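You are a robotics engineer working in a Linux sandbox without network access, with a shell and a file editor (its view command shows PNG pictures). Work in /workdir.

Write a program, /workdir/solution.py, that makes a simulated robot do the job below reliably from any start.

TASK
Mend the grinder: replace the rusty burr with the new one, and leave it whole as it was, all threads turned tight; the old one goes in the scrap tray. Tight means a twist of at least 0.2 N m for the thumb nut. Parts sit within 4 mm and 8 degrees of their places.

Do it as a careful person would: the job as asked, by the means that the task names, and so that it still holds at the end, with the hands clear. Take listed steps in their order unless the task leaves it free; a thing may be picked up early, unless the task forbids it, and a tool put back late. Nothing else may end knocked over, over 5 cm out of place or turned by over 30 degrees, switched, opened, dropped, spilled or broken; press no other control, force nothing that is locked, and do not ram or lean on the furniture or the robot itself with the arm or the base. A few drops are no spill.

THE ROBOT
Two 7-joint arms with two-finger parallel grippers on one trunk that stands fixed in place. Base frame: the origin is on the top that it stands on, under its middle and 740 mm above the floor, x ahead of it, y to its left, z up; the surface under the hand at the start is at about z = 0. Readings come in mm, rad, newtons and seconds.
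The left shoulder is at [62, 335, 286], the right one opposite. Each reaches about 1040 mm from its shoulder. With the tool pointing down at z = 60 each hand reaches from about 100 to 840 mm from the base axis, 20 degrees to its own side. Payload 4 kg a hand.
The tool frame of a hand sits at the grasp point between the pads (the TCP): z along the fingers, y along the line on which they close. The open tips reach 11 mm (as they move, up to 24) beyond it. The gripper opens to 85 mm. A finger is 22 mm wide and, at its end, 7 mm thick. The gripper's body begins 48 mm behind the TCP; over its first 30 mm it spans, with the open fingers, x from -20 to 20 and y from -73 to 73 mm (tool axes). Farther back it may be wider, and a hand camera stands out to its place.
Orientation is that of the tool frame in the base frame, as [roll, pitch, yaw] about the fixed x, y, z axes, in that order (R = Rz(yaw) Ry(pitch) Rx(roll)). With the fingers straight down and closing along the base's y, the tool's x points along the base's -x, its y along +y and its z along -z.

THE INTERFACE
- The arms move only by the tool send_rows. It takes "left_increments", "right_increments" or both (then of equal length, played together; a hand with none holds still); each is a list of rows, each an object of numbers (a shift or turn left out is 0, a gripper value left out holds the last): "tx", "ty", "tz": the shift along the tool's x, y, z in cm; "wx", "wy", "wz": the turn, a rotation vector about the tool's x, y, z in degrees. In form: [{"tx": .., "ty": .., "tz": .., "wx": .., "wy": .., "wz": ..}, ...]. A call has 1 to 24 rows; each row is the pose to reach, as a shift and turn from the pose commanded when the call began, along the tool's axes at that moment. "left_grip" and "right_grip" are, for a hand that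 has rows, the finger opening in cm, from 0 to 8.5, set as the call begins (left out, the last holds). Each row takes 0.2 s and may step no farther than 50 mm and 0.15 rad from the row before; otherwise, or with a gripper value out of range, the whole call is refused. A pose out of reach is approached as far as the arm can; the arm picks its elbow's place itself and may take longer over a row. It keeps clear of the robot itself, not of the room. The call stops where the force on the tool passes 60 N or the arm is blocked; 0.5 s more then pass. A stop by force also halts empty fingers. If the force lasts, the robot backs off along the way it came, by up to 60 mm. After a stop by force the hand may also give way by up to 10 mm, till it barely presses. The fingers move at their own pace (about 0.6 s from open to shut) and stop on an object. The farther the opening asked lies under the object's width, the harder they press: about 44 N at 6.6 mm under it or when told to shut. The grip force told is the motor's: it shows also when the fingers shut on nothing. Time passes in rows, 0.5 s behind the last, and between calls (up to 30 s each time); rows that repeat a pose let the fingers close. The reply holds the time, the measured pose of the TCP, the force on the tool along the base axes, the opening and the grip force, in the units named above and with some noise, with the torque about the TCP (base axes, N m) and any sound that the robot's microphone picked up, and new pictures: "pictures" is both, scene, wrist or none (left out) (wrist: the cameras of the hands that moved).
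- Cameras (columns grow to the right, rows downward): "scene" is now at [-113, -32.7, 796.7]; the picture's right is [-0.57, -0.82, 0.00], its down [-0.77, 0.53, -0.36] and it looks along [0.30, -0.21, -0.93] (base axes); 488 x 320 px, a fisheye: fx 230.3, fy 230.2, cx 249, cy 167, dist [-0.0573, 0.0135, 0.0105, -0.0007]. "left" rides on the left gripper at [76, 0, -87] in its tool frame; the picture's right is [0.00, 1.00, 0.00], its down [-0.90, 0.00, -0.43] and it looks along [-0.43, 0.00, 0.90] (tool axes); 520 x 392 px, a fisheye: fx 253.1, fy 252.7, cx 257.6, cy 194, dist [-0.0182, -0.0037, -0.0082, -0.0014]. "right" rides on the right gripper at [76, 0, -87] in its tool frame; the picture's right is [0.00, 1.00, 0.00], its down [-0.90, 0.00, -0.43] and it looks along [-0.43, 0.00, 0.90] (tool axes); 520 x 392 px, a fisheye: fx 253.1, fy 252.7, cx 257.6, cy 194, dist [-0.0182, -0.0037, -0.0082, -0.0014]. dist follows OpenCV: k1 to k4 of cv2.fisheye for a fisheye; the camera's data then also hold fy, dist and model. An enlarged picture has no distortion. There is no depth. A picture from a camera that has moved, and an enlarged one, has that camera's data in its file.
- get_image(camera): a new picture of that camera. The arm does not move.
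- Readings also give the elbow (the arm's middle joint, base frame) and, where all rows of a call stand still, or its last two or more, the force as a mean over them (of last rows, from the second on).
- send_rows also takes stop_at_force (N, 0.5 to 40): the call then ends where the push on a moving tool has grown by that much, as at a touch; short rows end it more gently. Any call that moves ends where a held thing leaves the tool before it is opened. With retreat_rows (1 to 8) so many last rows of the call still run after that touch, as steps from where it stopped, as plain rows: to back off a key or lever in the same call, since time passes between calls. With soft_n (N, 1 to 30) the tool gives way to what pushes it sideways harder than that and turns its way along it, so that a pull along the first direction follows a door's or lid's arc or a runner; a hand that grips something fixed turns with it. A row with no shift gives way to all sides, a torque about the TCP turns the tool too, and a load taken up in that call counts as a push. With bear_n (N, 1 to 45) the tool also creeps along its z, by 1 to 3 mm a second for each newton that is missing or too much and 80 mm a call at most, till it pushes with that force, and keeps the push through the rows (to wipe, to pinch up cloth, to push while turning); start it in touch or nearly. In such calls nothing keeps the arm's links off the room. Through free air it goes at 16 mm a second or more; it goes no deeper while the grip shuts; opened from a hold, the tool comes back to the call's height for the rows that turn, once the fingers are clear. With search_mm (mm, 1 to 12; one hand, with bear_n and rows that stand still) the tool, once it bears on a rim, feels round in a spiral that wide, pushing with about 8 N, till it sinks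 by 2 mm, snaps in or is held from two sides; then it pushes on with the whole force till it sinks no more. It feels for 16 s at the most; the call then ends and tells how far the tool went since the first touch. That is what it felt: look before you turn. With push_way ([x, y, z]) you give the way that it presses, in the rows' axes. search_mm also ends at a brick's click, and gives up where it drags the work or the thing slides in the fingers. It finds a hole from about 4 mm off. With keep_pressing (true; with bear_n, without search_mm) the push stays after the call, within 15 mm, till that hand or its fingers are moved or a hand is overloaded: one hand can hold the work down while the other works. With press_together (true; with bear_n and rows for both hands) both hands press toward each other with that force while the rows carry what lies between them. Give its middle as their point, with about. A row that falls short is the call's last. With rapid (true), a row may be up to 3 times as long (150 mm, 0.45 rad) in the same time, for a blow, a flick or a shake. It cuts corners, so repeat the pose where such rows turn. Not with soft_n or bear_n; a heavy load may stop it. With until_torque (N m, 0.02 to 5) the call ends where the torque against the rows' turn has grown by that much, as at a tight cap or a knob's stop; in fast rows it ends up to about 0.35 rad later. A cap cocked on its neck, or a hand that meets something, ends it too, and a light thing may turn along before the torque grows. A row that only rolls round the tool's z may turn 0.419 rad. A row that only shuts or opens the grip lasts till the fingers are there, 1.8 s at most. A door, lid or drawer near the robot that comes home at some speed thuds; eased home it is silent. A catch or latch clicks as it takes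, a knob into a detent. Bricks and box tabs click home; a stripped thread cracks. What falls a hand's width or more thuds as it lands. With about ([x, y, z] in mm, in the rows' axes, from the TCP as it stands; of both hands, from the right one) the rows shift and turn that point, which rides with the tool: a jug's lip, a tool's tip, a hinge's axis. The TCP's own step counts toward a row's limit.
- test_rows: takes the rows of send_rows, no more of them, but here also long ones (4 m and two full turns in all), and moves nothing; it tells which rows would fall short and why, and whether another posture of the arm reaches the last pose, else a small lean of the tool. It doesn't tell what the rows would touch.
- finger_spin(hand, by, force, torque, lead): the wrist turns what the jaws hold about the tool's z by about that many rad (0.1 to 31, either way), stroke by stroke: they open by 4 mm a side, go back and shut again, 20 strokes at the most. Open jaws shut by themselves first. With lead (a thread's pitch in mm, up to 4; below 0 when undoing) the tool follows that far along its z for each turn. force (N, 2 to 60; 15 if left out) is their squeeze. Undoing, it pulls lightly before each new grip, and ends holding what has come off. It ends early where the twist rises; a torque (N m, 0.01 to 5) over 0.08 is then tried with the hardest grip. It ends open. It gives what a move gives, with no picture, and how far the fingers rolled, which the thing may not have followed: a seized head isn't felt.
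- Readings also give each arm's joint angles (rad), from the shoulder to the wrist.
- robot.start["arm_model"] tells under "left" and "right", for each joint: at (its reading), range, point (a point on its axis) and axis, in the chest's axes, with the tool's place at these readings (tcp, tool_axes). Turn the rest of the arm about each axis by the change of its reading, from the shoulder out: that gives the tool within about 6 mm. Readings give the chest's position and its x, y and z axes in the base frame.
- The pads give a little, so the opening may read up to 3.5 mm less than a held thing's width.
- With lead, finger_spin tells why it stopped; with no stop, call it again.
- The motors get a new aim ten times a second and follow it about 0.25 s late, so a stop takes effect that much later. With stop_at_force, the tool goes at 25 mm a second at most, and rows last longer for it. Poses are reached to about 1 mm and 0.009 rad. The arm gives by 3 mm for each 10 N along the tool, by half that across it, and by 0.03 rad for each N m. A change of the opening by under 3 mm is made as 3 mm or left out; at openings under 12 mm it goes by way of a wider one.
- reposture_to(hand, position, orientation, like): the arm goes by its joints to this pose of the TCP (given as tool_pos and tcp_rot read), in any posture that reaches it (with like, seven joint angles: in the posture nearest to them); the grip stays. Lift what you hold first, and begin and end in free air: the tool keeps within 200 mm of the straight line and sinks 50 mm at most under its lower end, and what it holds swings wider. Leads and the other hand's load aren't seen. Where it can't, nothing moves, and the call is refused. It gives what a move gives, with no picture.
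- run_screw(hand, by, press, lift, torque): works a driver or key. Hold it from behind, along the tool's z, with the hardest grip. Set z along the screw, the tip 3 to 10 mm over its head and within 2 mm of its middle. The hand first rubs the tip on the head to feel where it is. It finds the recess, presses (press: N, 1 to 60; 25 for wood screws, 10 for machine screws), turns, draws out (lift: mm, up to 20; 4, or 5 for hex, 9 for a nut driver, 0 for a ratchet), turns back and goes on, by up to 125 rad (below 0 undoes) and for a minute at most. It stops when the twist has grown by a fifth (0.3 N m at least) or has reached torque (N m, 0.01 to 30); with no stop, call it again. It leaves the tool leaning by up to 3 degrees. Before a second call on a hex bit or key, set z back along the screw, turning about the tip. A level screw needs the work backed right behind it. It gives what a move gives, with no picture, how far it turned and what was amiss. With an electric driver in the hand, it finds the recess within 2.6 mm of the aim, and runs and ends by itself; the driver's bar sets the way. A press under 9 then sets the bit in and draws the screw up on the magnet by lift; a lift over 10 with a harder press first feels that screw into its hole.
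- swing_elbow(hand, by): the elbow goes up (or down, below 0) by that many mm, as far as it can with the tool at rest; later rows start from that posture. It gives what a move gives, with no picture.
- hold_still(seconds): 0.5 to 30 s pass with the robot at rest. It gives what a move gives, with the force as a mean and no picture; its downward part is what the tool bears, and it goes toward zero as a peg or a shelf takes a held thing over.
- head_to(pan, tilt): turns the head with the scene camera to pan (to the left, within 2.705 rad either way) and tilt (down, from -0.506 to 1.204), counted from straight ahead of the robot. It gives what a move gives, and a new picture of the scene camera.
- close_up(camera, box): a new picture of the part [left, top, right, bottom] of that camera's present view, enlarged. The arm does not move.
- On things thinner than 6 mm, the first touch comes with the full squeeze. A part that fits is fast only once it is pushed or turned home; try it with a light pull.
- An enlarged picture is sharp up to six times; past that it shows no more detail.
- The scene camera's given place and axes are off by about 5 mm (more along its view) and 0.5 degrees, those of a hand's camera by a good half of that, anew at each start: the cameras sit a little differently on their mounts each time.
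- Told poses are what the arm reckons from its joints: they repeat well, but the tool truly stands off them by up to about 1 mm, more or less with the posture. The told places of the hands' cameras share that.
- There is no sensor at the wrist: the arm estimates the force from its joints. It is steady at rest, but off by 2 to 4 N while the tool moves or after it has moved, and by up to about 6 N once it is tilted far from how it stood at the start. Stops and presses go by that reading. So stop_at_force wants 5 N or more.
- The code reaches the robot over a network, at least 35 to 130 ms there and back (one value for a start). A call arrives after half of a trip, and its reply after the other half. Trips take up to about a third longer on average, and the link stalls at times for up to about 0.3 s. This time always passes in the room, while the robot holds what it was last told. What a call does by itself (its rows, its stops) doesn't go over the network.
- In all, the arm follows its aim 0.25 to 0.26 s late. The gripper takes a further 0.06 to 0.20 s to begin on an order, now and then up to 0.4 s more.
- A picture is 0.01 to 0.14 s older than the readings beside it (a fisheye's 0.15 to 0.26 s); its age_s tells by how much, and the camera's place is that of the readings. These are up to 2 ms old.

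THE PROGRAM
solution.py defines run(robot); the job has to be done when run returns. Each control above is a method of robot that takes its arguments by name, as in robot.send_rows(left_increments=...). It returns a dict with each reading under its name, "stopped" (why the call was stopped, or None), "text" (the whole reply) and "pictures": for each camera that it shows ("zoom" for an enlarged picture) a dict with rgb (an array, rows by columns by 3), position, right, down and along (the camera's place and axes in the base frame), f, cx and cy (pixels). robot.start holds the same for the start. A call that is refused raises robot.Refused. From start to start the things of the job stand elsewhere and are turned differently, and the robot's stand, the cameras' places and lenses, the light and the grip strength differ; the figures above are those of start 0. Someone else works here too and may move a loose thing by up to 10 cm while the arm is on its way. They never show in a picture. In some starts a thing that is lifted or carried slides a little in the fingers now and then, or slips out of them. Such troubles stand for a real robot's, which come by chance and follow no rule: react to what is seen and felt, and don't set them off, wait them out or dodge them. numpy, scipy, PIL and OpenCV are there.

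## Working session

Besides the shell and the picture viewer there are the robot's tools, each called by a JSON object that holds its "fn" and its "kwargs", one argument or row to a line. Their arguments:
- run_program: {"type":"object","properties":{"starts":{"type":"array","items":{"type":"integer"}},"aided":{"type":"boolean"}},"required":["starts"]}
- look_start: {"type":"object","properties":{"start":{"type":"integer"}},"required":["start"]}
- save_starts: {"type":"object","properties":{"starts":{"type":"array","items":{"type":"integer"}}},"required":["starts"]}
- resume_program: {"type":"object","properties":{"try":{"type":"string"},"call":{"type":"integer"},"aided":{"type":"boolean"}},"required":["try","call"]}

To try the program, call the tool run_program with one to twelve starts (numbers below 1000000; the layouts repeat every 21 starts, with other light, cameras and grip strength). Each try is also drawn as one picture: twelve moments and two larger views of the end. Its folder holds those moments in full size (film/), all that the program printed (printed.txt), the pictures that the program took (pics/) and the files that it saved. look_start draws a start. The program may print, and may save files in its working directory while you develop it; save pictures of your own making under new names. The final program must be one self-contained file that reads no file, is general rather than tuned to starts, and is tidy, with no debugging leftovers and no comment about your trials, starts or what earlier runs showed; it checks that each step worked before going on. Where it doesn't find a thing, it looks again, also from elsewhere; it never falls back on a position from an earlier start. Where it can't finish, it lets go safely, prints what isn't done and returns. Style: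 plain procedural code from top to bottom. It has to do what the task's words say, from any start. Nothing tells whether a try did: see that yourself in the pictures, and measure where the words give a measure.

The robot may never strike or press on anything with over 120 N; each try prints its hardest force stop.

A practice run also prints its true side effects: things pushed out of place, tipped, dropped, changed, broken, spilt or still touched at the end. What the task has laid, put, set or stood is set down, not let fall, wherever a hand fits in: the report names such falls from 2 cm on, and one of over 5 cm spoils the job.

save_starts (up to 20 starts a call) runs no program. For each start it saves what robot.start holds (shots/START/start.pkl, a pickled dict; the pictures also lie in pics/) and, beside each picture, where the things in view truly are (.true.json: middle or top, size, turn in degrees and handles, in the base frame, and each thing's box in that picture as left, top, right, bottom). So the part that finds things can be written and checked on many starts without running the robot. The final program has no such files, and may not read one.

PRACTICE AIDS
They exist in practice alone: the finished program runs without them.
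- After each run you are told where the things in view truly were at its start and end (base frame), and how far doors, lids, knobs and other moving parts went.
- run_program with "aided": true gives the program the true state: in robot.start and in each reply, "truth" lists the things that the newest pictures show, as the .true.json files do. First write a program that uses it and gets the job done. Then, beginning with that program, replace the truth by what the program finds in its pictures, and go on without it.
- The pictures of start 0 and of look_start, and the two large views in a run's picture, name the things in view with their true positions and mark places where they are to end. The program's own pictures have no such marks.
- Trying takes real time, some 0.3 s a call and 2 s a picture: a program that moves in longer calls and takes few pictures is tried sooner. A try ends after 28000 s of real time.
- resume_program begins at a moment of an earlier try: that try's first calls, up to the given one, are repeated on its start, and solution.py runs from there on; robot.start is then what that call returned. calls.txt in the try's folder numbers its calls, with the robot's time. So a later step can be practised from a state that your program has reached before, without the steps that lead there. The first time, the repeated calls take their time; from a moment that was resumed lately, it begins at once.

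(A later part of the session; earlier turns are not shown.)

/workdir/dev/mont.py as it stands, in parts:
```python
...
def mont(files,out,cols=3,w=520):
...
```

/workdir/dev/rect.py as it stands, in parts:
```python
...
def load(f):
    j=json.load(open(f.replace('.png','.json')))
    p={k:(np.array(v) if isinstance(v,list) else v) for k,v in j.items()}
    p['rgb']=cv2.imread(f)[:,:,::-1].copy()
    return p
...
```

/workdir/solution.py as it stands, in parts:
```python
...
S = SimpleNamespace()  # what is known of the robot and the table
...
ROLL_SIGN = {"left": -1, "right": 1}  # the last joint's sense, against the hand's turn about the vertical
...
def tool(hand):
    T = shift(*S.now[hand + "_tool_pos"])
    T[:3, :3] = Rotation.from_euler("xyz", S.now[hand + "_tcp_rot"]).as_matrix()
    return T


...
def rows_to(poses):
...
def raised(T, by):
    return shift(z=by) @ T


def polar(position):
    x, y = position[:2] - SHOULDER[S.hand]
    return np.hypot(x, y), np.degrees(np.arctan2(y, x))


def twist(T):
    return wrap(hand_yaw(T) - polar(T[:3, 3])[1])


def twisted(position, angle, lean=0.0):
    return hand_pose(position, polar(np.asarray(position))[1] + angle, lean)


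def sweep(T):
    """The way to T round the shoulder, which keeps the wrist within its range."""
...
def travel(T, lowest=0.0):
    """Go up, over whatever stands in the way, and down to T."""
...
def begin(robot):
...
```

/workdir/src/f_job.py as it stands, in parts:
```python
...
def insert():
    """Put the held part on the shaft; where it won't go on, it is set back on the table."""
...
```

```bash
cd /workdir && ls runs; grep -c unreachable runs/016_*/log.txt; grep -v unreachable runs/016_start0/log.txt | cut -c1-220 | head -120
```

```text
003_start0
004_start0
005_start0
006_start0
007_start0
008_start0
009_start0
010_start0
011_start0
012_start0
013_start13
013_start2
013_start6
014_start18
014_start7
014_start9
015_start6
016_start0
016_start1
016_start10
016_start2
016_start3
016_start4
016_start5
016_start7
016_start8
016_start9
runs/016_start0/log.txt:1320
runs/016_start1/log.txt:0
runs/016_start10/log.txt:1511
runs/016_start2/log.txt:0
runs/016_start3/log.txt:0
runs/016_start4/log.txt:25
runs/016_start5/log.txt:14
runs/016_start7/log.txt:152
runs/016_start8/log.txt:145
runs/016_start9/log.txt:14
  14.2 #4    survey()
  14.2 #4      overview()
  16.7 #8      fit leaflet scene[8] q=0.28 e=0.57 c=0.17 [663.8, -33.6, -0.3] h99 t0.1
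  16.7 #9      fit leaflet scene[9] q=0.35 e=0.36 c=0.35 [148.5, 723.9, 6.3] h78 t0.1
  16.7 #10     fit leaflet scene[10] q=0.20 e=0.43 c=0.16 [652.8, -4.8, 0.7] h102 t0.2
  16.7 #11     fit leaflet scene[11] q=0.30 e=0.31 c=0.34 [169.6, -577.5, 0.3] h-63 t0.0
  16.7 #12     fit body scene[12] q=0.10 e=0.13 c=0.25 [70.8, -495.2, -0.2] h109 t0.1 [true d[-186.2, -620.1, -0.2] h-97 t0]
  16.7 #13     fit body scene[13] q=0.06 e=0.18 c=0.13 [820.3, 599.3, -2.4] h-143 t0.2 [true d[563.4, 473.9, -2.4] h-97 t0]
  16.7 #14     fit body scene[14] q=0.01 e=0.11 c=0.04 [737.9, 345.5, 0.4] h22 t0.1 [true d[480.9, 220.6, 0.4] h-97 t0]
  16.7 #15     fit body scene[15] q=0.02 e=0.15 c=0.05 [14.1, 321.5, 0.2] h-105 t0.1 [true d[-242.8, 196.5, 0.2] h-97 t0]
  16.7 #16     fit body scene[16] q=0.57 e=0.57 c=0.75 [261.6, 119.9, -6.9] h-98 t0.4 [true d[4.2, -4.7, -6.9] h-97 t0]
  16.7 #17     fit tray scene[17] q=0.73 e=0.73 c=0.96 [318.1, -167.2, -3.6] h112 t0.1 [true d[-0.9, -5.2, -4.1] h-68 t0]
  16.7 #18     fit new burr scene[18] q=0.13 e=0.13 c=0.97 [527.0, -247.5, 1.8] h-5 t0.0 [true d[129.0, -436.5, 1.8] h90 t0]
  16.7 #19     fit new burr scene[19] q=0.13 e=0.13 c=1.00 [509.9, -96.2, -3.1] h-0 t0.1 [true d[111.9, -285.3, -3.1] h90 t0]
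  16.7 #20     fit new burr scene[20] q=0.15 e=0.15 c=0.96 [461.5, 126.4, 6.4] h1 t0.1 [true d[63.5, -62.6, 6.4] h90 t0]
  16.7 #21     fit new burr scene[21] q=0.04 e=0.04 c=0.86 [179.6, -442.7, 0.3] h0 t0.0 [true d[-218.4, -631.7, 0.3] h90 t0]
  16.7 #22     fit new burr scene[22] q=0.07 e=0.07 c=1.00 [40.4, 304.1, -0.1] h-3 t0.0 [true d[-357.6, 115.1, -0.1] h90 t0]
  16.7 #22     search(new burr)
  27.2 #24       search_grinder(new burr)
  31.1 #28       fit new burr left[28] q=0.08 e=0.08 c=1.00 [83.5, 310.0, 0.0] h-4 t0.0 [true d[-314.5, 121.0, 0.0] h90 t0]
  31.1 #29       fit new burr left[29] q=0.10 e=0.10 c=0.99 [90.4, -311.3, 1.9] h-3 t0.1 [true d[-307.6, -500.3, 1.9] h90 t0]
  31.1 #30       fit new burr left[30] q=0.18 e=0.18 c=1.00 [693.6, 221.6, -8.4] h-4 t0.1 [true d[295.6, 32.7, -8.4] h90 t0]
  31.1 #31       fit new burr left[31] q=0.13 e=0.13 c=0.89 [373.9, -183.0, 7.3] h2 t0.1 [true d[-24.1, -372.1, 7.3] h90 t0]
  31.1 #32       fit new burr left[32] q=0.18 e=0.18 c=0.60 [340.6, -97.0, 3.7] h5 t0.1 [true d[-57.3, -286.0, 3.7] h90 t0]
  31.1 #32       overview()
  37.7 #36       fit new burr scene[36] q=0.14 e=0.14 c=0.97 [526.4, -247.2, 2.7] h-5 t0.0 [true d[128.4, -436.2, 2.7] h90 t0]
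  37.7 #37       fit new burr scene[37] q=0.15 e=0.15 c=1.00 [467.6, 128.1, 3.3] h2 t0.2 [true d[69.6, -60.9, 3.3] h90 t0]
  37.7 #38       fit new burr scene[38] q=0.13 e=0.13 c=1.00 [509.6, -96.2, -2.8] h1 t0.2 [true d[111.6, -285.2, -2.8] h90 t0]
  37.7 #39       fit new burr scene[39] q=0.07 e=0.07 c=1.00 [40.4, 304.1, -0.2] h-3 t0.0 [true d[-357.6, 115.2, -0.2] h90 t0]
  37.7 #40       fit new burr scene[40] q=0.10 e=0.10 c=0.82 [173.5, -431.0, 0.8] h-3 t0.1 [true d[-224.6, -620.0, 0.8] h90 t0]
  42.9 #44       fit new burr left[44] q=0.07 e=0.07 c=0.99 [83.0, -319.7, -3.4] h-4 t0.1 [true d[-314.9, -508.7, -3.4] h90 t0]
  42.9 #45       fit new burr left[45] q=0.09 e=0.09 c=1.00 [21.8, -316.0, -0.4] h-3 t0.0 [true d[-376.2, -505.0, -0.4] h90 t0]
  42.9 #46       fit new burr left[46] q=0.20 e=0.20 c=1.00 [705.9, 156.6, -8.1] h1 t0.1 [true d[307.9, -32.4, -8.1] h90 t0]
  42.9 #47       fit new burr left[47] q=0.10 e=0.10 c=0.41 [404.7, -442.8, 0.6] h0 t0.1 [true d[6.7, -631.8, 0.6] h90 t0]
  42.9 #48       fit new burr left[48] q=0.18 e=0.18 c=0.78 [411.5, 231.8, 0.1] h-2 t0.0 [true d[13.5, 42.8, 0.1] h90 t0]
  49.0 #60       fit new burr left[60] q=0.14 e=0.14 c=0.73 [341.5, -97.4, 3.9] h-1 t0.1 [true d[-56.5, -286.4, 3.9] h90 t0]
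  49.0 #61       fit new burr left[61] q=0.19 e=0.19 c=0.91 [273.2, -124.0, 0.4] h1 t0.0 [true d[-124.8, -313.0, 0.4] h90 t0]
  49.0 #62       fit new burr left[62] q=0.06 e=0.06 c=0.93 [91.8, 335.0, -1.5] h1 t0.1 [true d[-306.2, 145.9, -1.5] h90 t0]
  49.0 #63       fit new burr left[63] q=0.02 e=0.02 c=1.00 [554.3, 410.1, -1.9] h-0 t0.0 [true d[156.3, 221.1, -1.9] h90 t0]
  49.0 #64       fit new burr left[64] q=0.01 e=0.01 c=1.00 [458.9, 365.1, -1.6] h1 t0.0 [true d[60.9, 176.1, -1.6] h90 t0]
  53.1 #68       fit new burr left[68] q=0.09 e=0.09 c=0.96 [90.2, -313.4, 0.6] h-1 t0.0 [true d[-307.8, -502.4, 0.6] h90 t0]
  53.1 #69       fit new burr left[69] q=0.10 e=0.10 c=0.98 [21.9, -315.3, 0.3] h2 t0.0 [true d[-376.1, -504.3, 0.3] h90 t0]
  53.1 #70       fit new burr left[70] q=0.07 e=0.07 c=0.99 [83.4, 317.2, -4.4] h3 t0.0 [true d[-314.6, 128.2, -4.4] h90 t0]
  53.1 #71       fit new burr left[71] q=0.07 e=0.07 c=0.99 [90.1, 323.5, 0.5] h-2 t0.0 [true d[-307.9, 134.5, 0.5] h90 t0]
  53.1 #72       fit new burr left[72] q=0.14 e=0.14 c=0.96 [643.3, -132.6, -2.8] h1 t0.1 [true d[245.3, -321.6, -2.8] h90 t0]
  57.3 #76       fit new burr left[76] q=0.09 e=0.09 c=1.00 [74.8, -305.4, -4.7] h-5 t0.1 [true d[-323.2, -494.4, -4.7] h90 t0]
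  57.3 #77       fit new burr left[77] q=0.11 e=0.11 c=0.89 [472.8, 16.9, 5.0] h1 t0.2 [true d[74.7, -172.1, 5.0] h90 t0]
  57.3 #78       fit new burr left[78] q=0.11 e=0.11 c=0.84 [268.9, -142.1, 5.1] h-3 t0.1 [true d[-129.1, -331.1, 5.1] h90 t0]
  57.3 #79       fit new burr left[79] q=0.14 e=0.14 c=0.98 [658.0, 194.5, -0.5] h2 t0.3 [true d[259.9, 5.6, -0.5] h90 t0]
  57.3 #80       fit new burr left[80] q=0.11 e=0.11 c=0.98 [632.2, -197.3, -1.8] h-0 t0.0 [true d[234.2, -386.3, -1.8] h90 t0]
  63.7 #84       fit new burr left[84] q=0.09 e=0.09 c=0.99 [90.4, 331.1, -0.3] h-0 t0.1 [true d[-307.6, 142.2, -0.3] h90 t0]
  63.7 #85       fit new burr left[85] q=0.56 e=0.56 c=0.54 [398.1, 190.4, -3.4] h2 t0.1 [true d[0.1, 1.4, -3.4] h90 t0]
  67.6 #88       fit new burr left[88] q=0.56 e=0.56 c=0.63 [397.4, 189.4, -3.1] h3 t0.2 [true d[-0.7, 0.4, -3.1] h90 t0]
  67.6 #88     calibrate()
  73.3 #92       fit body left[91, 92] q=0.64 e=0.64 c=0.79 [260.9, 124.2, -4.1] h-97 t0.3 [true d[4.0, -0.4, -4.1] h-97 t0]
  78.2 #98       fit body left[97, 98] q=0.63 e=0.63 c=0.84 [260.4, 125.7, -3.4] h-98 t0.3 [true d[3.0, 0.5, -3.4] h-97 t0]
  83.1 #104      fit body left[103, 104] q=0.66 e=0.66 c=0.72 [258.7, 125.2, -3.2] h-98 t0.5 [true d[2.2, -0.4, -3.2] h-97 t0]
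  83.1 #106    calibrate() -> {'left'} [-0.41, 0.31, -3.48] [-0.12, 0.17, 0.34] [260.1, 124.6, -0.0] h-98 t0.0 [true d[3.1, -0.4, -0.0] h-97 t0]
  83.1 #106  spin_nut(10)
  93.6 #111    fit body left[110, 111] q=0.64 e=0.64 c=0.79 [259.7, 124.4, -0.0] h-98 t0.0 [true d[2.7, -0.6, -0.0] h-97 t0]
  93.6 #112    fit nut left[112] q=0.85 e=0.85 c=0.82 [259.6, 124.3, 162.2] h-97 t0.2 [true d[-0.4, 0.3, 0.7] h-97 t0]
 199.6 #157    fit body left[156, 157] q=0.59 e=0.59 c=0.71 [259.9, 124.8, -0.0] h-98 t0.0 [true d[2.9, -0.2, -0.0] h-98 t0]
 199.6 #158    fit nut left[158] q=0.88 e=0.88 c=0.91 [260.0, 125.3, 168.5] h-101 t0.2 [true d[0.0, 0.3, 1.0] h141 t0]
 199.6 #160  plan(nut,table) -> table lean 0 twist -10 grip [-0.0, 0.0, 26.7]
 206.8 #164    fit body left[163, 164] q=0.64 e=0.64 c=0.84 [259.9, 124.5, -0.0] h-98 t0.0 [true d[2.9, -0.5, -0.0] h-98 t0]
 206.8 #165    fit nut left[165] q=0.77 e=0.77 c=0.91 [260.2, 124.7, 168.5] h-128 t0.2 [true d[0.3, -0.3, 1.0] h141 t0]
 214.2 #169    feel True aim [260.3, 124.7, 214.7] off [0.02, 0.45, 0.6] F [-0.8, -1.8, -5.0]
 214.2 #169  pick(nut) -> True w=25.2
 214.2 #169  set_down(table)
 217.2 #172      fit nut left[172] held q=0.74 e=0.74 c=0.91 [410.3, 80.6, 44.7] h-89 t0.1 [true d[0.3, -0.4, 0.2] h152 t0]
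 217.2 #172    see_held() -> True in hand [0.58, 0.05, 27.56] tilt 0.4
 221.6 #174    * send_rows [410.0, 80.9, 27.8] F [0.0, -2.5, 1.1] w 25.2 ["stopped in row 9 (left hand): the force on the tool changed by as much as was asked; the commanded pose now lies on the row's line, as far along 
 221.6 #174    feel False aim [409.8, 80.3, 24.6] off [0.25, 0.57, 3.23] F [0.0, -2.5, 1.1]
 224.2 #177    fit nut left[177] q=0.70 e=0.70 c=0.93 [410.2, 81.0, 0.0] h-88 t0.0 [true d[0.2, -0.0, -0.5] h153 t0]
 224.2 #177  bring(nut,table)
 224.2 #177  bring(crank,table)
 224.2 #189    plan(crank,table) -> table lean 0 twist -51 grip [1.0, 0.0, 25.2]
 230.2 #193      fit body left[192, 193] q=0.67 e=0.67 c=0.76 [260.0, 124.2, -0.0] h-98 t0.0 [true d[3.0, -0.8, -0.0] h-98 t0]
 230.2 #194      fit crank left[194] q=0.68 e=0.68 c=0.98 [260.1, 124.1, 153.4] h-98 t0.3 [true d[-0.7, -0.4, 0.2] h-98 t0]
 238.6 #198      feel True aim [259.9, 123.3, 213.2] off [-0.22, -0.6, 0.19] F [0.1, 0.3, -4.3]
 238.6 #198    pick(crank) -> True w=22.0
 238.6 #198    set_down(table)
 243.6 #211        fit crank left[211] held q=0.75 e=0.75 c=0.92 [422.5, 353.7, 44.8] h-53 t0.3 [true d[0.1, -0.7, 0.2] h-52 t0]
 243.6 #211      see_held() -> True in hand [-2.54, -0.3, 25.18] tilt 0.2
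 248.2 #213      * send_rows [424.7, 351.3, 25.6] F [1.2, -0.9, 2.4] w 22.0 ["stopped in row 9 (left hand): the force on the tool changed by as much as was asked; the commanded pose now lies on the row's line, as far alo
 248.2 #213      feel False aim [425.9, 351.3, 22.2] off [-1.23, -0.05, 3.42] F [1.2, -0.9, 2.4]
 251.0 #216      fit crank left[216] q=0.70 e=0.70 c=0.93 [423.2, 353.4, -0.0] h-52 t0.0 [true d[-0.2, 0.1, -0.5] h-52 t0]
 251.0 #216  bring(bar,table)
 251.0 #230    plan(bar,table) -> table lean 0 twist -51 grip [0.0, 0.0, 25.2]
 257.6 #234      fit body left[233, 234] q=0.69 e=0.69 c=0.83 [260.4, 124.7, -0.0] h-98 t0.0 [true d[3.4, -0.3, -0.0] h-98 t0]
 257.6 #235      fit bar left[235] q=0.72 e=0.72 c=0.98 [260.3, 124.6, 143.1] h-98 t0.3 [true d[0.3, 0.6, 0.1] h-98 t0]
 266.0 #239      feel True aim [260.4, 124.6, 213.2] off [-0.56, -0.04, -0.1] F [1.3, 0.2, -5.4]
 266.0 #239    pick(bar) -> True w=22.0
 266.0 #239    set_down(table)
 269.9 #248        fit bar left[248] held q=0.77 e=0.77 c=0.88 [308.5, 299.9, 44.9] h-59 t0.3 [true d[-0.5, -0.1, -0.1] h-59 t0]
 269.9 #248      see_held() -> True in hand [0.32, -0.17, 24.92] tilt 0.5
 274.1 #250      * send_rows [309.4, 300.1, 25.1] F [-2.1, 0.3, 1.5] w 22.0 ["stopped in row 9 (left hand): the force on the tool changed by as much as was asked; the commanded pose now lies on the row's line, as far alo
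 274.1 #250      feel False aim [309.7, 300.4, 21.9] off [-0.3, -0.3, 3.18] F [-2.1, 0.3, 1.5]
 276.9 #253      fit bar left[253] q=0.77 e=0.77 c=0.93 [309.4, 300.0, 0.0] h-59 t0.0 [true d[-0.6, -0.0, 0.0] h-59 t0]
 276.9 #253  bring(old burr,tray)
 276.9 #757    plan(old burr,tray) -> tray lean 45 twist -53 grip [-13.9, 0.0, 48.9]
 332.7 #761      fit body left[760, 761] q=0.63 e=0.63 c=0.76 [260.4, 124.1, 0.0] h-98 t0.0 [true d[3.4, -0.9, 0.0] h-98 t0]
 332.7 #762      fit old burr left[762] q=0.54 e=0.54 c=0.87 [261.4, 124.4, 94.4] h-106 t1.5 [true d[0.8, 0.2, 0.3] h-98 t0]
 338.2 #764      * send_rows [260.9, 139.9, 164.4] F [0.9, -2.4, 0.8] w 41.6 ['left hand out of reach, approached as far as the arm can: row 2 (row 2: joint 4, 6 at its end (1 is at the shoulder); short by 3.0 mm and 0.0
 339.8 #765    pick(old burr) -> False w=41.6
 339.8 #769    plan(old burr,tray) -> tray lean 1 twist 10 grip [-0.0, 0.0, 54.7]
 344.3 #773      fit body left[772, 773] q=0.60 e=0.60 c=0.82 [260.6, 124.7, 0.0] h-98 t0.0 [true d[3.6, -0.3, 0.0] h-98 t0]
 344.3 #774      fit old burr left[774] q=0.54 e=0.54 c=0.94 [260.2, 124.4, 94.5] h-103 t0.5 [true d[0.4, 0.4, 0.5] h-98 t0]
 355.8 #778      feel True aim [260.7, 124.4, 242.7] off [0.15, 0.16, 0.1] F [-0.8, -1.2, -1.8]
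 355.8 #778    pick(old burr) -> True w=20.3
 355.8 #778    set_down(tray)
 362.0 #804        fit old burr left[804] held q=0.58 e=0.58 c=0.98 [504.4, 162.0, 45.3] h-67 t8.1 [true d[-0.3, 0.4, 0.1] h-74 t8]
 362.0 #804      see_held() -> True in hand [-6.09, 0.2, 55.0] tilt 8.1
 366.3 #806      * send_rows [508.4, 160.8, 56.1] F [1.1, -0.4, 1.9] w 20.3 ["stopped in row 9 (left hand): the force on the tool changed by as much as was asked; the commanded pose now lies on the row's line, as far alo
 366.3 #806      feel False aim [508.3, 160.4, 52.3] off [0.11, 0.41, 3.8] F [1.1, -0.4, 1.9]
 368.9 #809      fit old burr left[809] q=0.63 e=0.63 c=0.93 [508.7, 161.2, -0.0] h-64 t0.0 [true d[-0.3, 0.2, -0.0] h-74 t0]
 368.9 #1439   plan(old burr,tray) -> tray lean 45 twist -44 grip [-13.9, 0.0, 48.9]
 436.8 #1442     fit old burr left[1442] q=0.53 e=0.53 c=0.91 [508.9, 160.8, 0.0] h-69 t0.0 [true d[-0.1, -0.2, 0.0] h-74 t0]
 443.8 #1446     feel True aim [501.8, 172.8, 78.9] off [-0.1, -0.07, -0.43] F [0.8, -1.7, -4.5]
 443.8 #1446   pick(old burr) -> True w=20.3
```

```bash
cd /workdir && grep unreachable runs/016_start0/log.txt | head -8; grep unreachable runs/016_start10/log.txt | head -8; ls runs/016_start0; grep test_rows runs/016_start0/calls.txt | head -5 | cut -c1-600
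```

```text
  42.9 #49       unreachable: left hand would fall short: row 7, 8, 9 (row 7: joint 6, 7 at its end (1 is at the shoulder); short by 1.0 mm 
  42.9 #50       unreachable: left hand would fall short: row 8, 9 (row 8: joint 6, 7 at its end (1 is at the shoulder); short by 1.0 mm and
  42.9 #51       unreachable: left hand would fall short: row 7, 8, 9 (row 7: joint 6, 7 at its end (1 is at the shoulder); short by 2.0 mm 
  42.9 #52       unreachable: left hand would fall short: row 8, 9 (row 8: joint 6, 7 at its end (1 is at the shoulder); short by 4.0 mm and
  42.9 #53       unreachable: left hand would fall short: row 7, 8, 9 (row 7: joint 6, 7 at its end (1 is at the shoulder); short by 1.0 mm 
  42.9 #54       unreachable: left hand would fall short: row 8, 9 (row 8: joint 6, 7 at its end (1 is at the shoulder); short by 1.0 mm and
  42.9 #55       unreachable: left hand would fall short: row 7, 8, 9 (row 7: joint 6, 7 at its end (1 is at the shoulder); short by 3.0 mm 
  42.9 #56       unreachable: left hand would fall short: row 8, 9 (row 8: joint 6, 7 at its end (1 is at the shoulder); short by 2.0 mm and
 184.5 #124    unreachable: left hand would fall short: row 8, 9 (row 8: joint 1 at its end (1 is at the shoulder); short by 12.0 mm and 0
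 184.5 #125    unreachable: left hand would fall short: row 8, 9 (row 8: joint 1 at its end (1 is at the shoulder); short by 12.0 mm and 0
 184.5 #126    unreachable: left hand would fall short: row 8, 9 (row 8: joint 1 at its end (1 is at the shoulder); short by 12.0 mm and 0
 184.5 #127    unreachable: left hand would fall short: row 8, 9 (row 8: joint 1 at its end (1 is at the shoulder); short by 12.0 mm and 0
 184.5 #128    unreachable: left hand would fall short: row 8, 9 (row 8: joint 1 at its end (1 is at the shoulder); short by 13.0 mm and 0
 195.6 #138      unreachable: left hand would fall short: row 9 (row 9: joint 1 at its end (1 is at the shoulder); short by 109.0 mm and 0.0
 195.6 #139      unreachable: left hand would fall short: row 9 (row 9: joint 1 at its end (1 is at the shoulder); short by 158.0 mm and 0.0
 195.6 #140      unreachable: left hand would fall short: row 8, 9 (row 8: joint 1 at its end (1 is at the shoulder); short by 49.0 mm and 0
calls.txt
film
film.png
fits.pkl
log.txt
pics
printed.txt
solution.py
25 27.3 s test_rows
41 39.0 s test_rows
49 44.6 s test_rows
50 44.7 s test_rows
51 44.8 s test_rows
```

```bash
cd /workdir && grep unreachable runs/016_start0/log.txt | sed -n '30,34p;300,303p;800,803p'; python3 -c "
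import pickle,glob,pprint
f=sorted(glob.glob('shots/*/start.pkl'))
print(f)
d=pickle.load(open(f[0],'rb'))
pprint.pprint(d['arm_model'])
print(d.keys())
print(d['text'])
"
```

```text
 251.0 #219      unreachable: left hand would fall short: row 6, 7, 8, 9 (row 6: joint 1 at its end (1 is at the shoulder); short by 34.0 mm
 251.0 #220      unreachable: left hand would fall short: row 6, 7, 8, 9 (row 6: joint 1 at its end (1 is at the shoulder); short by 34.0 mm
 251.0 #221      unreachable: left hand would fall short: row 6, 7, 8, 9 (row 6: joint 1 at its end (1 is at the shoulder); short by 34.0 mm
 251.0 #222      unreachable: left hand would fall short: row 6, 7, 8, 9 (row 6: joint 1 at its end (1 is at the shoulder); short by 34.0 mm
 251.0 #223      unreachable: left hand would fall short: row 6, 7, 8, 9 (row 6: joint 1 at its end (1 is at the shoulder); short by 34.0 mm
 276.9 #548      unreachable: left hand would fall short: row 4, 5, 6, 7, 8, 9 (row 4: joint 1 at its end (1 is at the shoulder); short by 1
 276.9 #550      unreachable: left hand would fall short: row 5, 6, 7, 8, 9 (row 5: joint 1 at its end (1 is at the shoulder); short by 17.0
 276.9 #551      unreachable: left hand would fall short: row 5, 6, 7, 8, 9 (row 5: joint 1 at its end (1 is at the shoulder); short by 40.0
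 276.9 #552      unreachable: left hand would fall short: row 5, 6, 7, 8, 9 (row 5: joint 1 at its end (1 is at the shoulder); short by 17.0
 368.9 #1153     unreachable: left hand would fall short: row 5, 6, 7, 8, 9 (row 5: joint 1 at its end (1 is at the shoulder); short by 35.0
 368.9 #1154     unreachable: left hand would fall short: row 7, 8, 9 (row 7: joint 1, 6 at its end (1 is at the shoulder); short by 12.0 mm
 368.9 #1156     unreachable: left hand would fall short: row 3, 4, 5, 6, 7, 8, 9 (row 3: joint 1 at its end (1 is at the shoulder); short b
 368.9 #1157     unreachable: left hand would fall short: row 3, 4, 5, 6, 7, 8, 9 (row 3: joint 1 at its end (1 is at the shoulder); short b
['shots/0/start.pkl', 'shots/1/start.pkl', 'shots/10/start.pkl', 'shots/11/start.pkl', 'shots/12/start.pkl', 'shots/13/start.pkl', 'shots/14/start.pkl', 'shots/15/start.pkl', 'shots/16/start.pkl', 'shots/17/start.pkl', 'shots/18/start.pkl', 'shots/19/start.pkl', 'shots/2/start.pkl', 'shots/20/start.pkl', 'shots/3/start.pkl', 'shots/4/start.pkl', 'shots/5/start.pkl', 'shots/6/start.pkl', 'shots/7/start.pkl', 'shots/8/start.pkl', 'shots/9/start.pkl']
{'left': {'at': [0.41312,
                 0.43197,
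                 1.13987,
                 1.34722,
                 -0.39043,
                 1.60047,
                 -2.46493],
          'axis': [[0.0, 0.0, -1.0],
                   [0.4015, 0.9159, 0.0],
                   [0.3834, -0.1681, 0.9082],
                   [-0.588, 0.7138, 0.3804],
                   [0.7795, 0.6257, 0.0309],
                   [-0.626, 0.7798, 0.0],
                   [0.001, 0.0008, -1.0]],
          'point': [[60.0, 330.0, -128.3],
                    [62.2, 334.9, 0.0],
                    [145.4, 305.4, 191.1],
                    [229.8, 265.5, 379.7],
                    [396.0, 391.3, 383.7],
                    [478.7, 457.5, 387.0],
                    [479.0, 457.5, 219.6]],
          'range': [[-3.05433, 3.05433],
                    [-2.19911, 2.19911],
                    [-3.05433, 3.05433],
                    [0.03491, 2.53073],
                    [-3.05433, 3.05433],
                    [-2.04204, 2.04204],
                    [-3.05433, 3.05433]],
          'slides': [False, False, False, False, False, False, False],
          'tcp': [479.1, 457.6, 77.5],
          'tool_axes': [[-1.0, 0.0003, -0.0009],
                        [0.0003, 1.0, 0.0008],
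                        [0.001, 0.0008, -1.0]]},
 'right': {'at': [0.60633, 0.2892, -0.1885, 1.43204, 0.05323, 1.42541, 2.34729],
           'axis': [[0.0, 0.0, 1.0],
                    [-0.5699, 0.8217, 0.0],
                    [-0.2343, -0.1625, -0.9585],
                    [-0.7074, 0.7048, 0.0534],
                    [-0.6929, -0.7064, 0.1448],
                    [-0.7138, 0.7004, 0.0008],
                    [0.0006, -0.0005, 1.0]],
           'point': [[60.0, -330.0, -128.3],
                     [63.1, -334.4, 0.0],
                     [116.0, -305.5, 201.7],
                     [160.8, -266.8, 403.7],
                     [300.7, -115.1, 373.8],
                     [374.0, -40.1, 358.5],
                     [373.7, -39.9, 191.0]],
           'range': [[-3.05433, 3.05433],
                     [-2.19911, 2.19911],
                     [-3.05433, 3.05433],
                     [0.03491, 2.53073],
                     [-3.05433, 3.05433],
                     [-2.04204, 2.04204],
                     [-3.05433, 3.05433]],
           'slides': [False, False, False, False, False, False, False],
           'tcp': [373.7, -39.8, 49.0],
           'tool_axes': [[-1.0, -0.0005, 0.0006],
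                         [-0.0005, 1.0, 0.0005],
                         [-0.0006, 0.0005, -1.0]]}}
dict_keys(['stopped', 'text', 'clock', 'left_tool_pos', 'left_tcp_rot', 'left_contact_force', 'left_moment', 'left_gripper_width', 'left_grasp_force', 'left_joint angles', 'left_elbow', 'right_tool_pos', 'right_tcp_rot', 'right_contact_force', 'right_moment', 'right_gripper_width', 'right_grasp_force', 'right_joint angles', 'right_elbow', 'chest position', 'chest axes', 'head pan, tilt', 'pictures', 'arm_model'])
clock: 0.0
left_tool_pos: [479.0, 457.5, 363.2]
left_tcp_rot: [3.142, 0.002, -3.142]
left_contact_force: [0.1, -0.3, 0.5]
left_moment: [0.04, 0.0, 0.0]
left_gripper_width: 85.1
left_grasp_force: 0.0
left_joint angles: [0.414, 0.431, 1.14, 1.347, -0.391, 1.6, -2.464]
left_elbow: [229.9, 265.0, 666.1]
right_tool_pos: [373.9, -39.8, 334.5]
right_tcp_rot: [-3.141, 0.0, -3.141]
right_contact_force: [0.1, 0.0, 0.0]
right_moment: [0.02, 0.01, -0.01]
right_gripper_width: 85.1
right_grasp_force: 0.1
right_joint angles: [0.606, 0.29, -0.188, 1.431, 0.054, 1.426, 2.347]
right_elbow: [161.0, -267.1, 688.9]
chest position: [0.1, 0.0, 285.8]
chest axes: [[1.0, 0.0, 0.0], [0.0, 1.0, 0.0], [0.0, 0.0, 1.0]]
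head pan, tilt: [-0.607, 1.201]
```

```bash
cd /workdir && python3 -c "
import pickle,glob,json,numpy as np
for s in range(21):
    d=pickle.load(open(f'shots/{s}/start.pkl','rb'))
    t={}
    for f in glob.glob(f'shots/{s}/pics/*.true.json'):
        j=json.load(open(f))
        for x in (j if isinstance(j,list) else j.get('things',[])): t[x['name']]=x
    print(s,{k[:8]:(np.round(v.get('centre',v.get('top'))[:2]).astype(int).tolist(),round(v['yaw'])) for k,v in t.items() if k in('coffee grinder','new burr','scrap tray','leaflet')}, d['left_tool_pos'], d['left_joint angles'])
"; ls shots shots/0 shots/0/pics
```

```text
0 {'coffee g': ([257, 125], -97), 'new burr': ([398, 189], 90), 'leaflet': ([572, -44], -82), 'scrap tr': ([319, -162], -68)} [479.0, 457.5, 363.2] [0.414, 0.431, 1.14, 1.347, -0.391, 1.6, -2.464]
1 {'coffee g': ([293, -6], 57), 'new burr': ([404, -174], 126), 'leaflet': ([575, 270], -1), 'scrap tr': ([552, 92], 11)} [421.0, 182.7, 333.3] [-0.065, 0.239, -0.574, 1.539, 0.129, 1.401, 2.623]
2 {'coffee g': ([201, 109], -85), 'new burr': ([356, 65], 107), 'scrap tr': ([352, -128], -176), 'leaflet': ([623, 19], -80)} [402.5, 366.0, 350.5] [1.911, -0.618, 1.302, 1.665, 0.595, 1.644, 2.527]
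3 {'coffee g': ([195, 154], -113), 'new burr': ([373, 70], -101), 'leaflet': ([602, -153], -81), 'scrap tr': ([230, -113], 155)} [431.4, 455.2, 398.3] [0.052, 0.188, 0.487, 1.372, -0.089, 1.602, -2.717]
4 {'coffee g': ([245, 115], -81), 'new burr': ([464, 155], -59), 'scrap tr': ([448, 9], 89), 'leaflet': ([652, -109], -98)} [449.6, 436.9, 387.4] [0.393, 0.267, 0.913, 1.379, -0.209, 1.595, -2.646]
5 {'coffee g': ([320, 172], -43), 'new burr': ([134, 21], -26), 'leaflet': ([674, -103], -86), 'scrap tr': ([360, -219], -74)} [407.4, 360.4, 402.9] [1.932, -0.538, 1.33, 1.496, 0.529, 1.754, 2.602]
6 {'coffee g': ([425, 228], -106), 'new burr': ([212, 50], -119), 'scrap tr': ([273, -202], -67), 'leaflet': ([674, -112], -91)} [419.8, 345.3, 357.5] [-1.04, 0.499, -1.566, 1.548, 0.501, 1.588, 2.625]
7 {'coffee g': ([287, 228], -89), 'new burr': ([140, 5], -40), 'leaflet': ([573, -54], -76), 'scrap tr': ([286, -97], -27)} [376.6, 391.5, 423.7] [0.0, 0.017, 0.202, 1.47, -0.003, 1.656, -2.939]
8 {'coffee g': ([305, 162], -77), 'new burr': ([286, -31], -17), 'leaflet': ([598, -159], -86), 'scrap tr': ([285, -158], 99)} [426.3, 418.7, 398.8] [0.41, 0.169, 0.808, 1.422, -0.124, 1.599, -2.756]
9 {'coffee g': ([279, 253], -35), 'new burr': ([88, 229], -10), 'leaflet': ([431, -74], -95), 'scrap tr': ([163, -21], -135)} [421.3, 528.7, 363.3] [-0.094, 0.248, 0.555, 1.421, -0.131, 1.51, -2.498]
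10 {'coffee g': ([302, 198], -82), 'new burr': ([158, 64], -76), 'leaflet': ([506, -1], -89), 'scrap tr': ([304, -161], -84)} [381.4, 496.9, 420.4] [0.099, 0.124, 0.691, 1.388, -0.08, 1.66, -2.559]
11 {'coffee g': ([391, 142], -95), 'new burr': ([302, -14], 104), 'leaflet': ([614, -48], -82), 'scrap tr': ([211, 120], -85)} [455.5, 418.4, 375.2] [0.175, 0.23, 0.527, 1.401, -0.115, 1.545, -2.8]
12 {'coffee g': ([414, 232], -42), 'new burr': ([297, 75], -148), 'leaflet': ([485, -184], -94), 'scrap tr': ([183, -124], -51)} [442.7, 510.9, 344.3] [-0.023, 0.286, 0.583, 1.438, -0.157, 1.464, -2.534]
13 {'coffee g': ([400, 56], -91), 'new burr': ([280, 179], 151), 'leaflet': ([648, -77], -77), 'scrap tr': ([211, -22], 143)} [321.5, 195.3, 439.9] [0.49, -0.042, 0.019, 1.475, -0.002, 1.709, 2.669]
14 {'coffee g': ([260, 199], -88), 'new burr': ([291, 1], 91), 'leaflet': ([544, -118], -105)} [447.5, 439.0, 367.2] [0.257, 0.236, 0.705, 1.443, -0.154, 1.518, -2.697]
15 {'coffee g': ([308, 233], -90), 'new burr': ([285, 89], 80), 'leaflet': ([547, -73], -89), 'scrap tr': ([267, -51], -128)} [399.2, 472.5, 430.1] [0.391, 0.169, 0.991, 1.346, -0.143, 1.7, -2.566]
16 {'coffee g': ([240, -56], -154), 'new burr': ([367, 112], -140), 'leaflet': ([504, -237], -96), 'scrap tr': ([209, -249], -98)} [458.3, 38.6, 383.8] [0.529, 0.452, -0.183, 1.035, 0.08, 1.662, 2.454]
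17 {'coffee g': ([333, 186], -102), 'new burr': ([227, -19], -6), 'scrap tr': ([405, -152], 55), 'leaflet': ([663, -73], -80)} [422.8, 404.0, 402.7] [0.106, 0.131, 0.37, 1.417, -0.047, 1.602, -2.882]
18 {'coffee g': ([393, 86], -106), 'new burr': ([124, -92], 171), 'scrap tr': ([404, -103], 177), 'leaflet': ([682, -91], -95)} [320.2, 197.8, 427.1] [0.429, -0.049, -0.033, 1.522, -0.002, 1.669, 2.677]
19 {'coffee g': ([363, 117], -138), 'new burr': ([194, -154], 94), 'scrap tr': ([370, -128], 78), 'leaflet': ([605, -158], -99)} [332.6, 175.5, 369.6] [0.389, 0.005, -0.122, 1.653, 0.0, 1.485, 2.63]
20 {'coffee g': ([359, 196], -119), 'new burr': ([336, -127], 54), 'leaflet': ([647, -198], -93), 'scrap tr': ([215, -204], 1)} [428.7, 334.0, 397.7] [-0.805, 0.251, -1.04, 1.405, 0.216, 1.606, 2.927]
shots:
0
1
10
11
12
13
14
15
16
17
18
19
2
20
3
4
5
6
7
8
9

shots/0:
pics
start.pkl

shots/0/pics:
000_left.json
000_left.png
000_left.true.json
000_right.json
000_right.png
000_right.true.json
000_scene.json
000_scene.png
000_scene.true.json
```

```bash
cd /workdir && cat > dev/x_posture.py <<'EOF'

def like_for(T):
    r, az = polar(T[:3,3])
    return [-np.radians(az), 0.2, 0.0, 1.5, 0.0, 1.45, 0]
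def J(tag):
    print(tag, S.now['clock'], np.round(tool(S.hand)[:3,3]).tolist(), 'az %.2f tw %.2f'%(np.radians(polar(tool(S.hand)[:3,3])[1]), np.radians(twist(tool(S.hand)))), S.now['left_joint angles'], S.now['left_elbow'])
def repost(T):
    L = like_for(T); L[6] = float(np.radians(twist(T))*ROLL_SIGN['left'])
    try:
        S.now = S.robot.reposture_to(hand='left', position=[float(v) for v in T[:3,3]], orientation=[float(v) for v in Rotation.from_matrix(T[:3,:3]).as_euler('xyz')], like=[float(v) for v in L])
        S.aim = T
        print('   ', [l for l in S.now['text'].split('\n') if not l.startswith(('left_','right_','chest','head','clock'))])
    except S.robot.Refused as e:
        print('refused', e)
    J('repost')
def run(robot):
    begin(robot)
    J('parked')
    repost(S.aim)
    for rep in range(2):
      for p, tw in [((260,125,300),0),((260,125,300),100),((260,125,300),-100),((420,350,300),0),((260,125,300),0),((310,300,300),-50),((260,125,300),-50),((320,-160,300),0),((260,125,300),0),((400,190,300),0),((124,-92,300),0),((260,125,300),0),((279,253,300),0),((200,109,300),60)]:
        T = twisted(p, tw)
        r = robot.test_rows(**rows_to(sweep(T)[2::2]))['text']
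        if 'every row' not in r: print(r)
        travel(T); J('travel')
      repost(raised(S.aim, 100))
    repost(twisted((400,-200,400),60))
    repost(twisted((300,400,400),-60))
EOF
cat src/[a-y]_*.py dev/x_posture.py > solution.py
```

```text
(no output)
```

{"fn": "run_program", "kwargs": {
  "starts": [2],
  "aided": true
}}

```text
start 2: the program ran to its end; ended at 121 s after 67 calls; force stops 0; side effects: none; picture: runs/017_start2/film.png
truly, at the start (base frame, mm): coffee grinder middle [201.0, 109.0, 88.0], turned -85.0 degrees; new burr middle [356.0, 65.0, 24.0], turned 107.0 degrees; bridge bar middle [204.0, 109.0, 148.0], turned -85.0 degrees; grinder crank middle [208.0, 67.0, 174.0], turned -85.0 degrees; thumb nut middle [204.0, 109.0, 173.0], turned -85.0 degrees; rusty burr middle [204.0, 109.0, 118.0], turned -85.0 degrees; scrap top [352.0, -128.0, 4.0], turned -176.0 degrees; scrap tray middle [352.0, -128.0, 13.0], turned -176.0 degrees; leaflet middle [623.0, 19.0, 133.0], turned -80.0 degrees
truly, at the end (base frame, mm): coffee grinder middle [201.0, 109.0, 88.0], turned -85.0 degrees; new burr middle [356.0, 65.0, 24.0], turned 107.0 degrees; bridge bar middle [204.0, 109.0, 148.0], turned -85.0 degrees; grinder crank middle [208.0, 67.0, 174.0], turned -85.0 degrees; thumb nut middle [204.0, 109.0, 173.0], turned -85.0 degrees; rusty burr middle [204.0, 109.0, 118.0], turned -85.0 degrees; scrap top [352.0, -128.0, 4.0], turned -176.0 degrees
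.164, -0.052, 2.03, -0.014, 1.276, 0.052] [-5.1, 352.9, 701.1]
travel 64.5 [200.0, 109.0, 300.0] az -1.02 tw 1.05 [0.449, -0.089, -0.496, 1.957, -0.045, 1.265, -0.953] [26.0, 353.1, 705.0]
    []
repost 66.2 [200.0, 109.0, 400.0] az -1.02 tw 1.05 [0.773, -0.124, -0.188, 1.67, -0.026, 1.592, -0.986] [26.2, 370.7, 703.1]
travel 69.3 [260.0, 126.0, 300.0] az -0.81 tw 0.00 [0.733, -0.028, -0.058, 1.911, 0.0, 1.26, 0.023] [54.1, 342.0, 705.9]
travel 73.3 [260.0, 125.0, 300.0] az -0.82 tw 1.75 [0.674, -0.024, -0.119, 1.909, 0.0, 1.258, -1.723] [55.1, 341.1, 706.1]
travel 80.6 [260.0, 125.0, 300.0] az -0.81 tw -1.75 [0.691, -0.026, -0.096, 1.909, -0.003, 1.258, 1.775] [54.0, 342.1, 706.0]
travel 85.9 [420.0, 350.0, 300.0] az 0.04 tw 0.00 [0.251, 0.145, 0.363, 1.733, -0.054, 1.278, 0.082] [122.1, 320.0, 702.0]
travel 88.8 [260.0, 125.0, 300.0] az -0.82 tw -0.00 [0.698, -0.023, -0.093, 1.908, -0.002, 1.264, 0.028] [55.0, 341.0, 706.0]
travel 91.1 [310.0, 300.0, 300.0] az -0.14 tw -0.87 [0.504, -0.129, 0.339, 1.997, 0.045, 1.271, 0.833] [17.0, 360.1, 702.9]
travel 93.4 [259.0, 124.0, 300.0] az -0.82 tw -0.87 [0.796, -0.031, -0.002, 1.916, 0.002, 1.253, 0.888] [54.9, 342.9, 706.0]
travel 96.3 [320.0, -161.0, 299.0] az -1.09 tw 0.00 [1.093, 0.611, 0.024, 1.028, -0.016, 1.503, 0.017] [175.9, 117.9, 630.1]
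travel 99.3 [260.0, 125.0, 300.0] az -0.81 tw -0.00 [0.873, -0.033, 0.079, 1.918, 0.002, 1.255, 0.019] [54.9, 344.0, 706.1]
travel 101.5 [400.0, 190.0, 300.0] az -0.40 tw -0.00 [0.679, 0.157, 0.346, 1.717, -0.054, 1.278, 0.082] [117.0, 292.0, 701.1]
travel 105.3 [123.0, -92.0, 300.0] az -1.43 tw -0.00 [1.337, 0.304, -0.115, 1.522, 0.038, 1.323, -0.026] [93.9, 210.1, 688.0]
travel 108.0 [259.0, 125.0, 300.0] az -0.82 tw -0.00 [0.925, -0.035, 0.129, 1.92, 0.002, 1.257, 0.021] [56.0, 343.9, 706.0]
travel 109.9 [278.0, 253.0, 300.0] az -0.36 tw 0.00 [0.764, -0.188, 0.354, 2.042, 0.065, 1.278, -0.075] [8.1, 386.9, 700.1]
travel 112.0 [200.0, 109.0, 300.0] az -1.02 tw 1.04 [0.916, -0.087, -0.075, 1.969, -0.009, 1.262, -1.011] [42.2, 363.0, 705.1]
    []
repost 113.8 [200.0, 109.0, 400.0] az -1.02 tw 1.05 [0.812, -0.124, -0.155, 1.672, -0.023, 1.59, -0.988] [27.1, 372.1, 703.1]
refused it found no way there; nothing moved
repost 113.8 [200.0, 109.0, 400.0] az -1.02 tw 1.05 [0.812, -0.124, -0.155, 1.672, -0.023, 1.59, -0.988] [27.1, 372.1, 703.1]
    []
repost 120.7 [300.0, 400.0, 400.0] az 0.27 tw -1.05 [-0.492, -0.15, -0.161, 1.695, -0.026, 1.597, 1.11] [1.0, 303.9, 701.8]
```

```bash
cd /workdir && cat runs/017_start2/printed.txt | cut -c1-330
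```

```text
parked 14.7 [342.0, 335.0, 420.0] az -0.00 tw 0.00 [1.016, -0.161, 0.862, 1.592, 0.124, 1.655, -0.152] [33.2, 386.9, 702.0]
    []
repost 18.7 [342.0, 335.0, 420.0] az 0.00 tw -0.00 [-0.166, -0.075, -0.131, 1.567, -0.007, 1.644, 0.037] [27.0, 330.0, 705.1]
travel 22.0 [260.0, 125.0, 300.0] az -0.82 tw 0.00 [0.23, -0.021, -0.545, 1.901, -0.012, 1.257, 0.042] [49.8, 339.1, 705.9]
travel 26.0 [260.0, 125.0, 300.0] az -0.81 tw 1.75 [0.211, -0.021, -0.56, 1.902, -0.014, 1.253, -1.7] [48.9, 338.8, 706.0]
travel 33.3 [260.0, 125.0, 300.0] az -0.82 tw -1.75 [0.293, -0.017, -0.49, 1.899, -0.005, 1.258, 1.78] [52.0, 339.0, 706.0]
travel 38.6 [420.0, 350.0, 300.0] az 0.04 tw -0.00 [-0.15, 0.148, -0.106, 1.721, 0.017, 1.276, -0.003] [120.1, 345.0, 702.0]
travel 41.5 [259.0, 126.0, 300.0] az -0.82 tw 0.00 [0.281, -0.021, -0.501, 1.902, -0.007, 1.258, 0.033] [50.0, 339.1, 706.1]
travel 43.8 [310.0, 300.0, 300.0] az -0.14 tw -0.87 [0.0, -0.113, -0.101, 1.988, -0.01, 1.265, 0.916] [11.9, 334.9, 703.9]
travel 46.1 [260.0, 125.0, 300.0] az -0.82 tw -0.87 [0.332, -0.019, -0.45, 1.901, -0.009, 1.26, 0.906] [52.2, 338.9, 706.0]
travel 49.0 [320.0, -160.0, 300.0] az -1.09 tw 0.00 [0.901, 0.648, -0.389, 1.009, 0.23, 1.529, -0.138] [221.0, 136.0, 623.0]
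travel 51.9 [259.0, 125.0, 300.0] az -0.82 tw -0.00 [0.466, -0.028, -0.316, 1.911, -0.009, 1.251, 0.037] [49.9, 340.9, 706.1]
travel 54.0 [400.0, 191.0, 300.0] az -0.40 tw -0.00 [0.276, 0.164, -0.129, 1.705, 0.021, 1.272, -0.003] [127.0, 317.1, 701.1]
travel 57.8 [124.0, -92.0, 300.0] az -1.43 tw -0.00 [1.014, 0.351, -0.571, 1.515, 0.19, 1.333, -0.171] [140.1, 214.1, 682.1]
travel 60.5 [260.0, 126.0, 300.0] az -0.81 tw -0.00 [0.489, -0.023, -0.29, 1.908, -0.01, 1.258, 0.04] [53.1, 339.9, 705.9]
travel 62.4 [278.0, 253.0, 300.0] az -0.36 tw -0.00 [0.262, -0.164, -0.052, 2.03, -0.014, 1.276, 0.052] [-5.1, 352.9, 701.1]
travel 64.5 [200.0, 109.0, 300.0] az -1.02 tw 1.05 [0.449, -0.089, -0.496, 1.957, -0.045, 1.265, -0.953] [26.0, 353.1, 705.0]
    []
repost 66.2 [200.0, 109.0, 400.0] az -1.02 tw 1.05 [0.773, -0.124, -0.188, 1.67, -0.026, 1.592, -0.986] [26.2, 370.7, 703.1]
travel 69.3 [260.0, 126.0, 300.0] az -0.81 tw 0.00 [0.733, -0.028, -0.058, 1.911, 0.0, 1.26, 0.023] [54.1, 342.0, 705.9]
travel 73.3 [260.0, 125.0, 300.0] az -0.82 tw 1.75 [0.674, -0.024, -0.119, 1.909, 0.0, 1.258, -1.723] [55.1, 341.1, 706.1]
travel 80.6 [260.0, 125.0, 300.0] az -0.81 tw -1.75 [0.691, -0.026, -0.096, 1.909, -0.003, 1.258, 1.775] [54.0, 342.1, 706.0]
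travel 85.9 [420.0, 350.0, 300.0] az 0.04 tw 0.00 [0.251, 0.145, 0.363, 1.733, -0.054, 1.278, 0.082] [122.1, 320.0, 702.0]
travel 88.8 [260.0, 125.0, 300.0] az -0.82 tw -0.00 [0.698, -0.023, -0.093, 1.908, -0.002, 1.264, 0.028] [55.0, 341.0, 706.0]
travel 91.1 [310.0, 300.0, 300.0] az -0.14 tw -0.87 [0.504, -0.129, 0.339, 1.997, 0.045, 1.271, 0.833] [17.0, 360.1, 702.9]
travel 93.4 [259.0, 124.0, 300.0] az -0.82 tw -0.87 [0.796, -0.031, -0.002, 1.916, 0.002, 1.253, 0.888] [54.9, 342.9, 706.0]
travel 96.3 [320.0, -161.0, 299.0] az -1.09 tw 0.00 [1.093, 0.611, 0.024, 1.028, -0.016, 1.503, 0.017] [175.9, 117.9, 630.1]
travel 99.3 [260.0, 125.0, 300.0] az -0.81 tw -0.00 [0.873, -0.033, 0.079, 1.918, 0.002, 1.255, 0.019] [54.9, 344.0, 706.1]
travel 101.5 [400.0, 190.0, 300.0] az -0.40 tw -0.00 [0.679, 0.157, 0.346, 1.717, -0.054, 1.278, 0.082] [117.0, 292.0, 701.1]
travel 105.3 [123.0, -92.0, 300.0] az -1.43 tw -0.00 [1.337, 0.304, -0.115, 1.522, 0.038, 1.323, -0.026] [93.9, 210.1, 688.0]
travel 108.0 [259.0, 125.0, 300.0] az -0.82 tw -0.00 [0.925, -0.035, 0.129, 1.92, 0.002, 1.257, 0.021] [56.0, 343.9, 706.0]
travel 109.9 [278.0, 253.0, 300.0] az -0.36 tw 0.00 [0.764, -0.188, 0.354, 2.042, 0.065, 1.278, -0.075] [8.1, 386.9, 700.1]
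travel 112.0 [200.0, 109.0, 300.0] az -1.02 tw 1.04 [0.916, -0.087, -0.075, 1.969, -0.009, 1.262, -1.011] [42.2, 363.0, 705.1]
    []
repost 113.8 [200.0, 109.0, 400.0] az -1.02 tw 1.05 [0.812, -0.124, -0.155, 1.672, -0.023, 1.59, -0.988] [27.1, 372.1, 703.1]
refused it found no way there; nothing moved
repost 113.8 [200.0, 109.0, 400.0] az -1.02 tw 1.05 [0.812, -0.124, -0.155, 1.672, -0.023, 1.59, -0.988] [27.1, 372.1, 703.1]
    []
repost 120.7 [300.0, 400.0, 400.0] az 0.27 tw -1.05 [-0.492, -0.15, -0.161, 1.695, -0.026, 1.597, 1.11] [1.0, 303.9, 701.8]
```

```bash
cd /workdir && cat dev/mont.py; python3 - <<'EOF'
import sys,glob,cv2
sys.path.insert(0,'dev')
from mont import mont
ims=[]
for s in (0,1,3,4,5,7):
    f=sorted(glob.glob(f'runs/016_start{s}/pics/*_zoom.png'),key=lambda f:int(f.split('/')[-1][:-9]))[0]
    im=cv2.imread(f); print(f,im.shape); ims.append(im)
mont(ims,'/tmp/a.png',3,660)
EOF
```

```text
import sys,cv2,numpy as np,glob,os
def mont(files,out,cols=3,w=520):
    ims=[]
    for f in files:
        im=cv2.imread(f) if isinstance(f,str) else f
        s=w/im.shape[1]
        im=cv2.resize(im,None,fx=s,fy=s,interpolation=cv2.INTER_CUBIC if s>1 else cv2.INTER_AREA)
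        if isinstance(f,str): cv2.putText(im,'/'.join(f.split('/')[-3:]).replace('pics/',''),(5,18),0,0.5,(0,255,0),1)
        ims.append(im)
    rows=[]
    for i in range(0,len(ims),cols):
        r=ims[i:i+cols]; h=max(x.shape[0] for x in r)
        row=np.zeros((h,cols*w,3),np.uint8)
        for k,x in enumerate(r): row[:x.shape[0],k*w:k*w+x.shape[1]]=x[:,:w]
        rows.append(row)
    cv2.imwrite(out,np.vstack(rows))
if __name__=='__main__':
    mont(sys.argv[4:],sys.argv[1],int(sys.argv[2]),int(sys.argv[3]))
runs/016_start0/pics/009_zoom.png (488, 488, 3)
runs/016_start1/pics/009_zoom.png (488, 488, 3)
runs/016_start3/pics/009_zoom.png (488, 488, 3)
runs/016_start4/pics/009_zoom.png (488, 488, 3)
runs/016_start5/pics/009_zoom.png (488, 488, 3)
runs/016_start7/pics/009_zoom.png (488, 488, 3)
```

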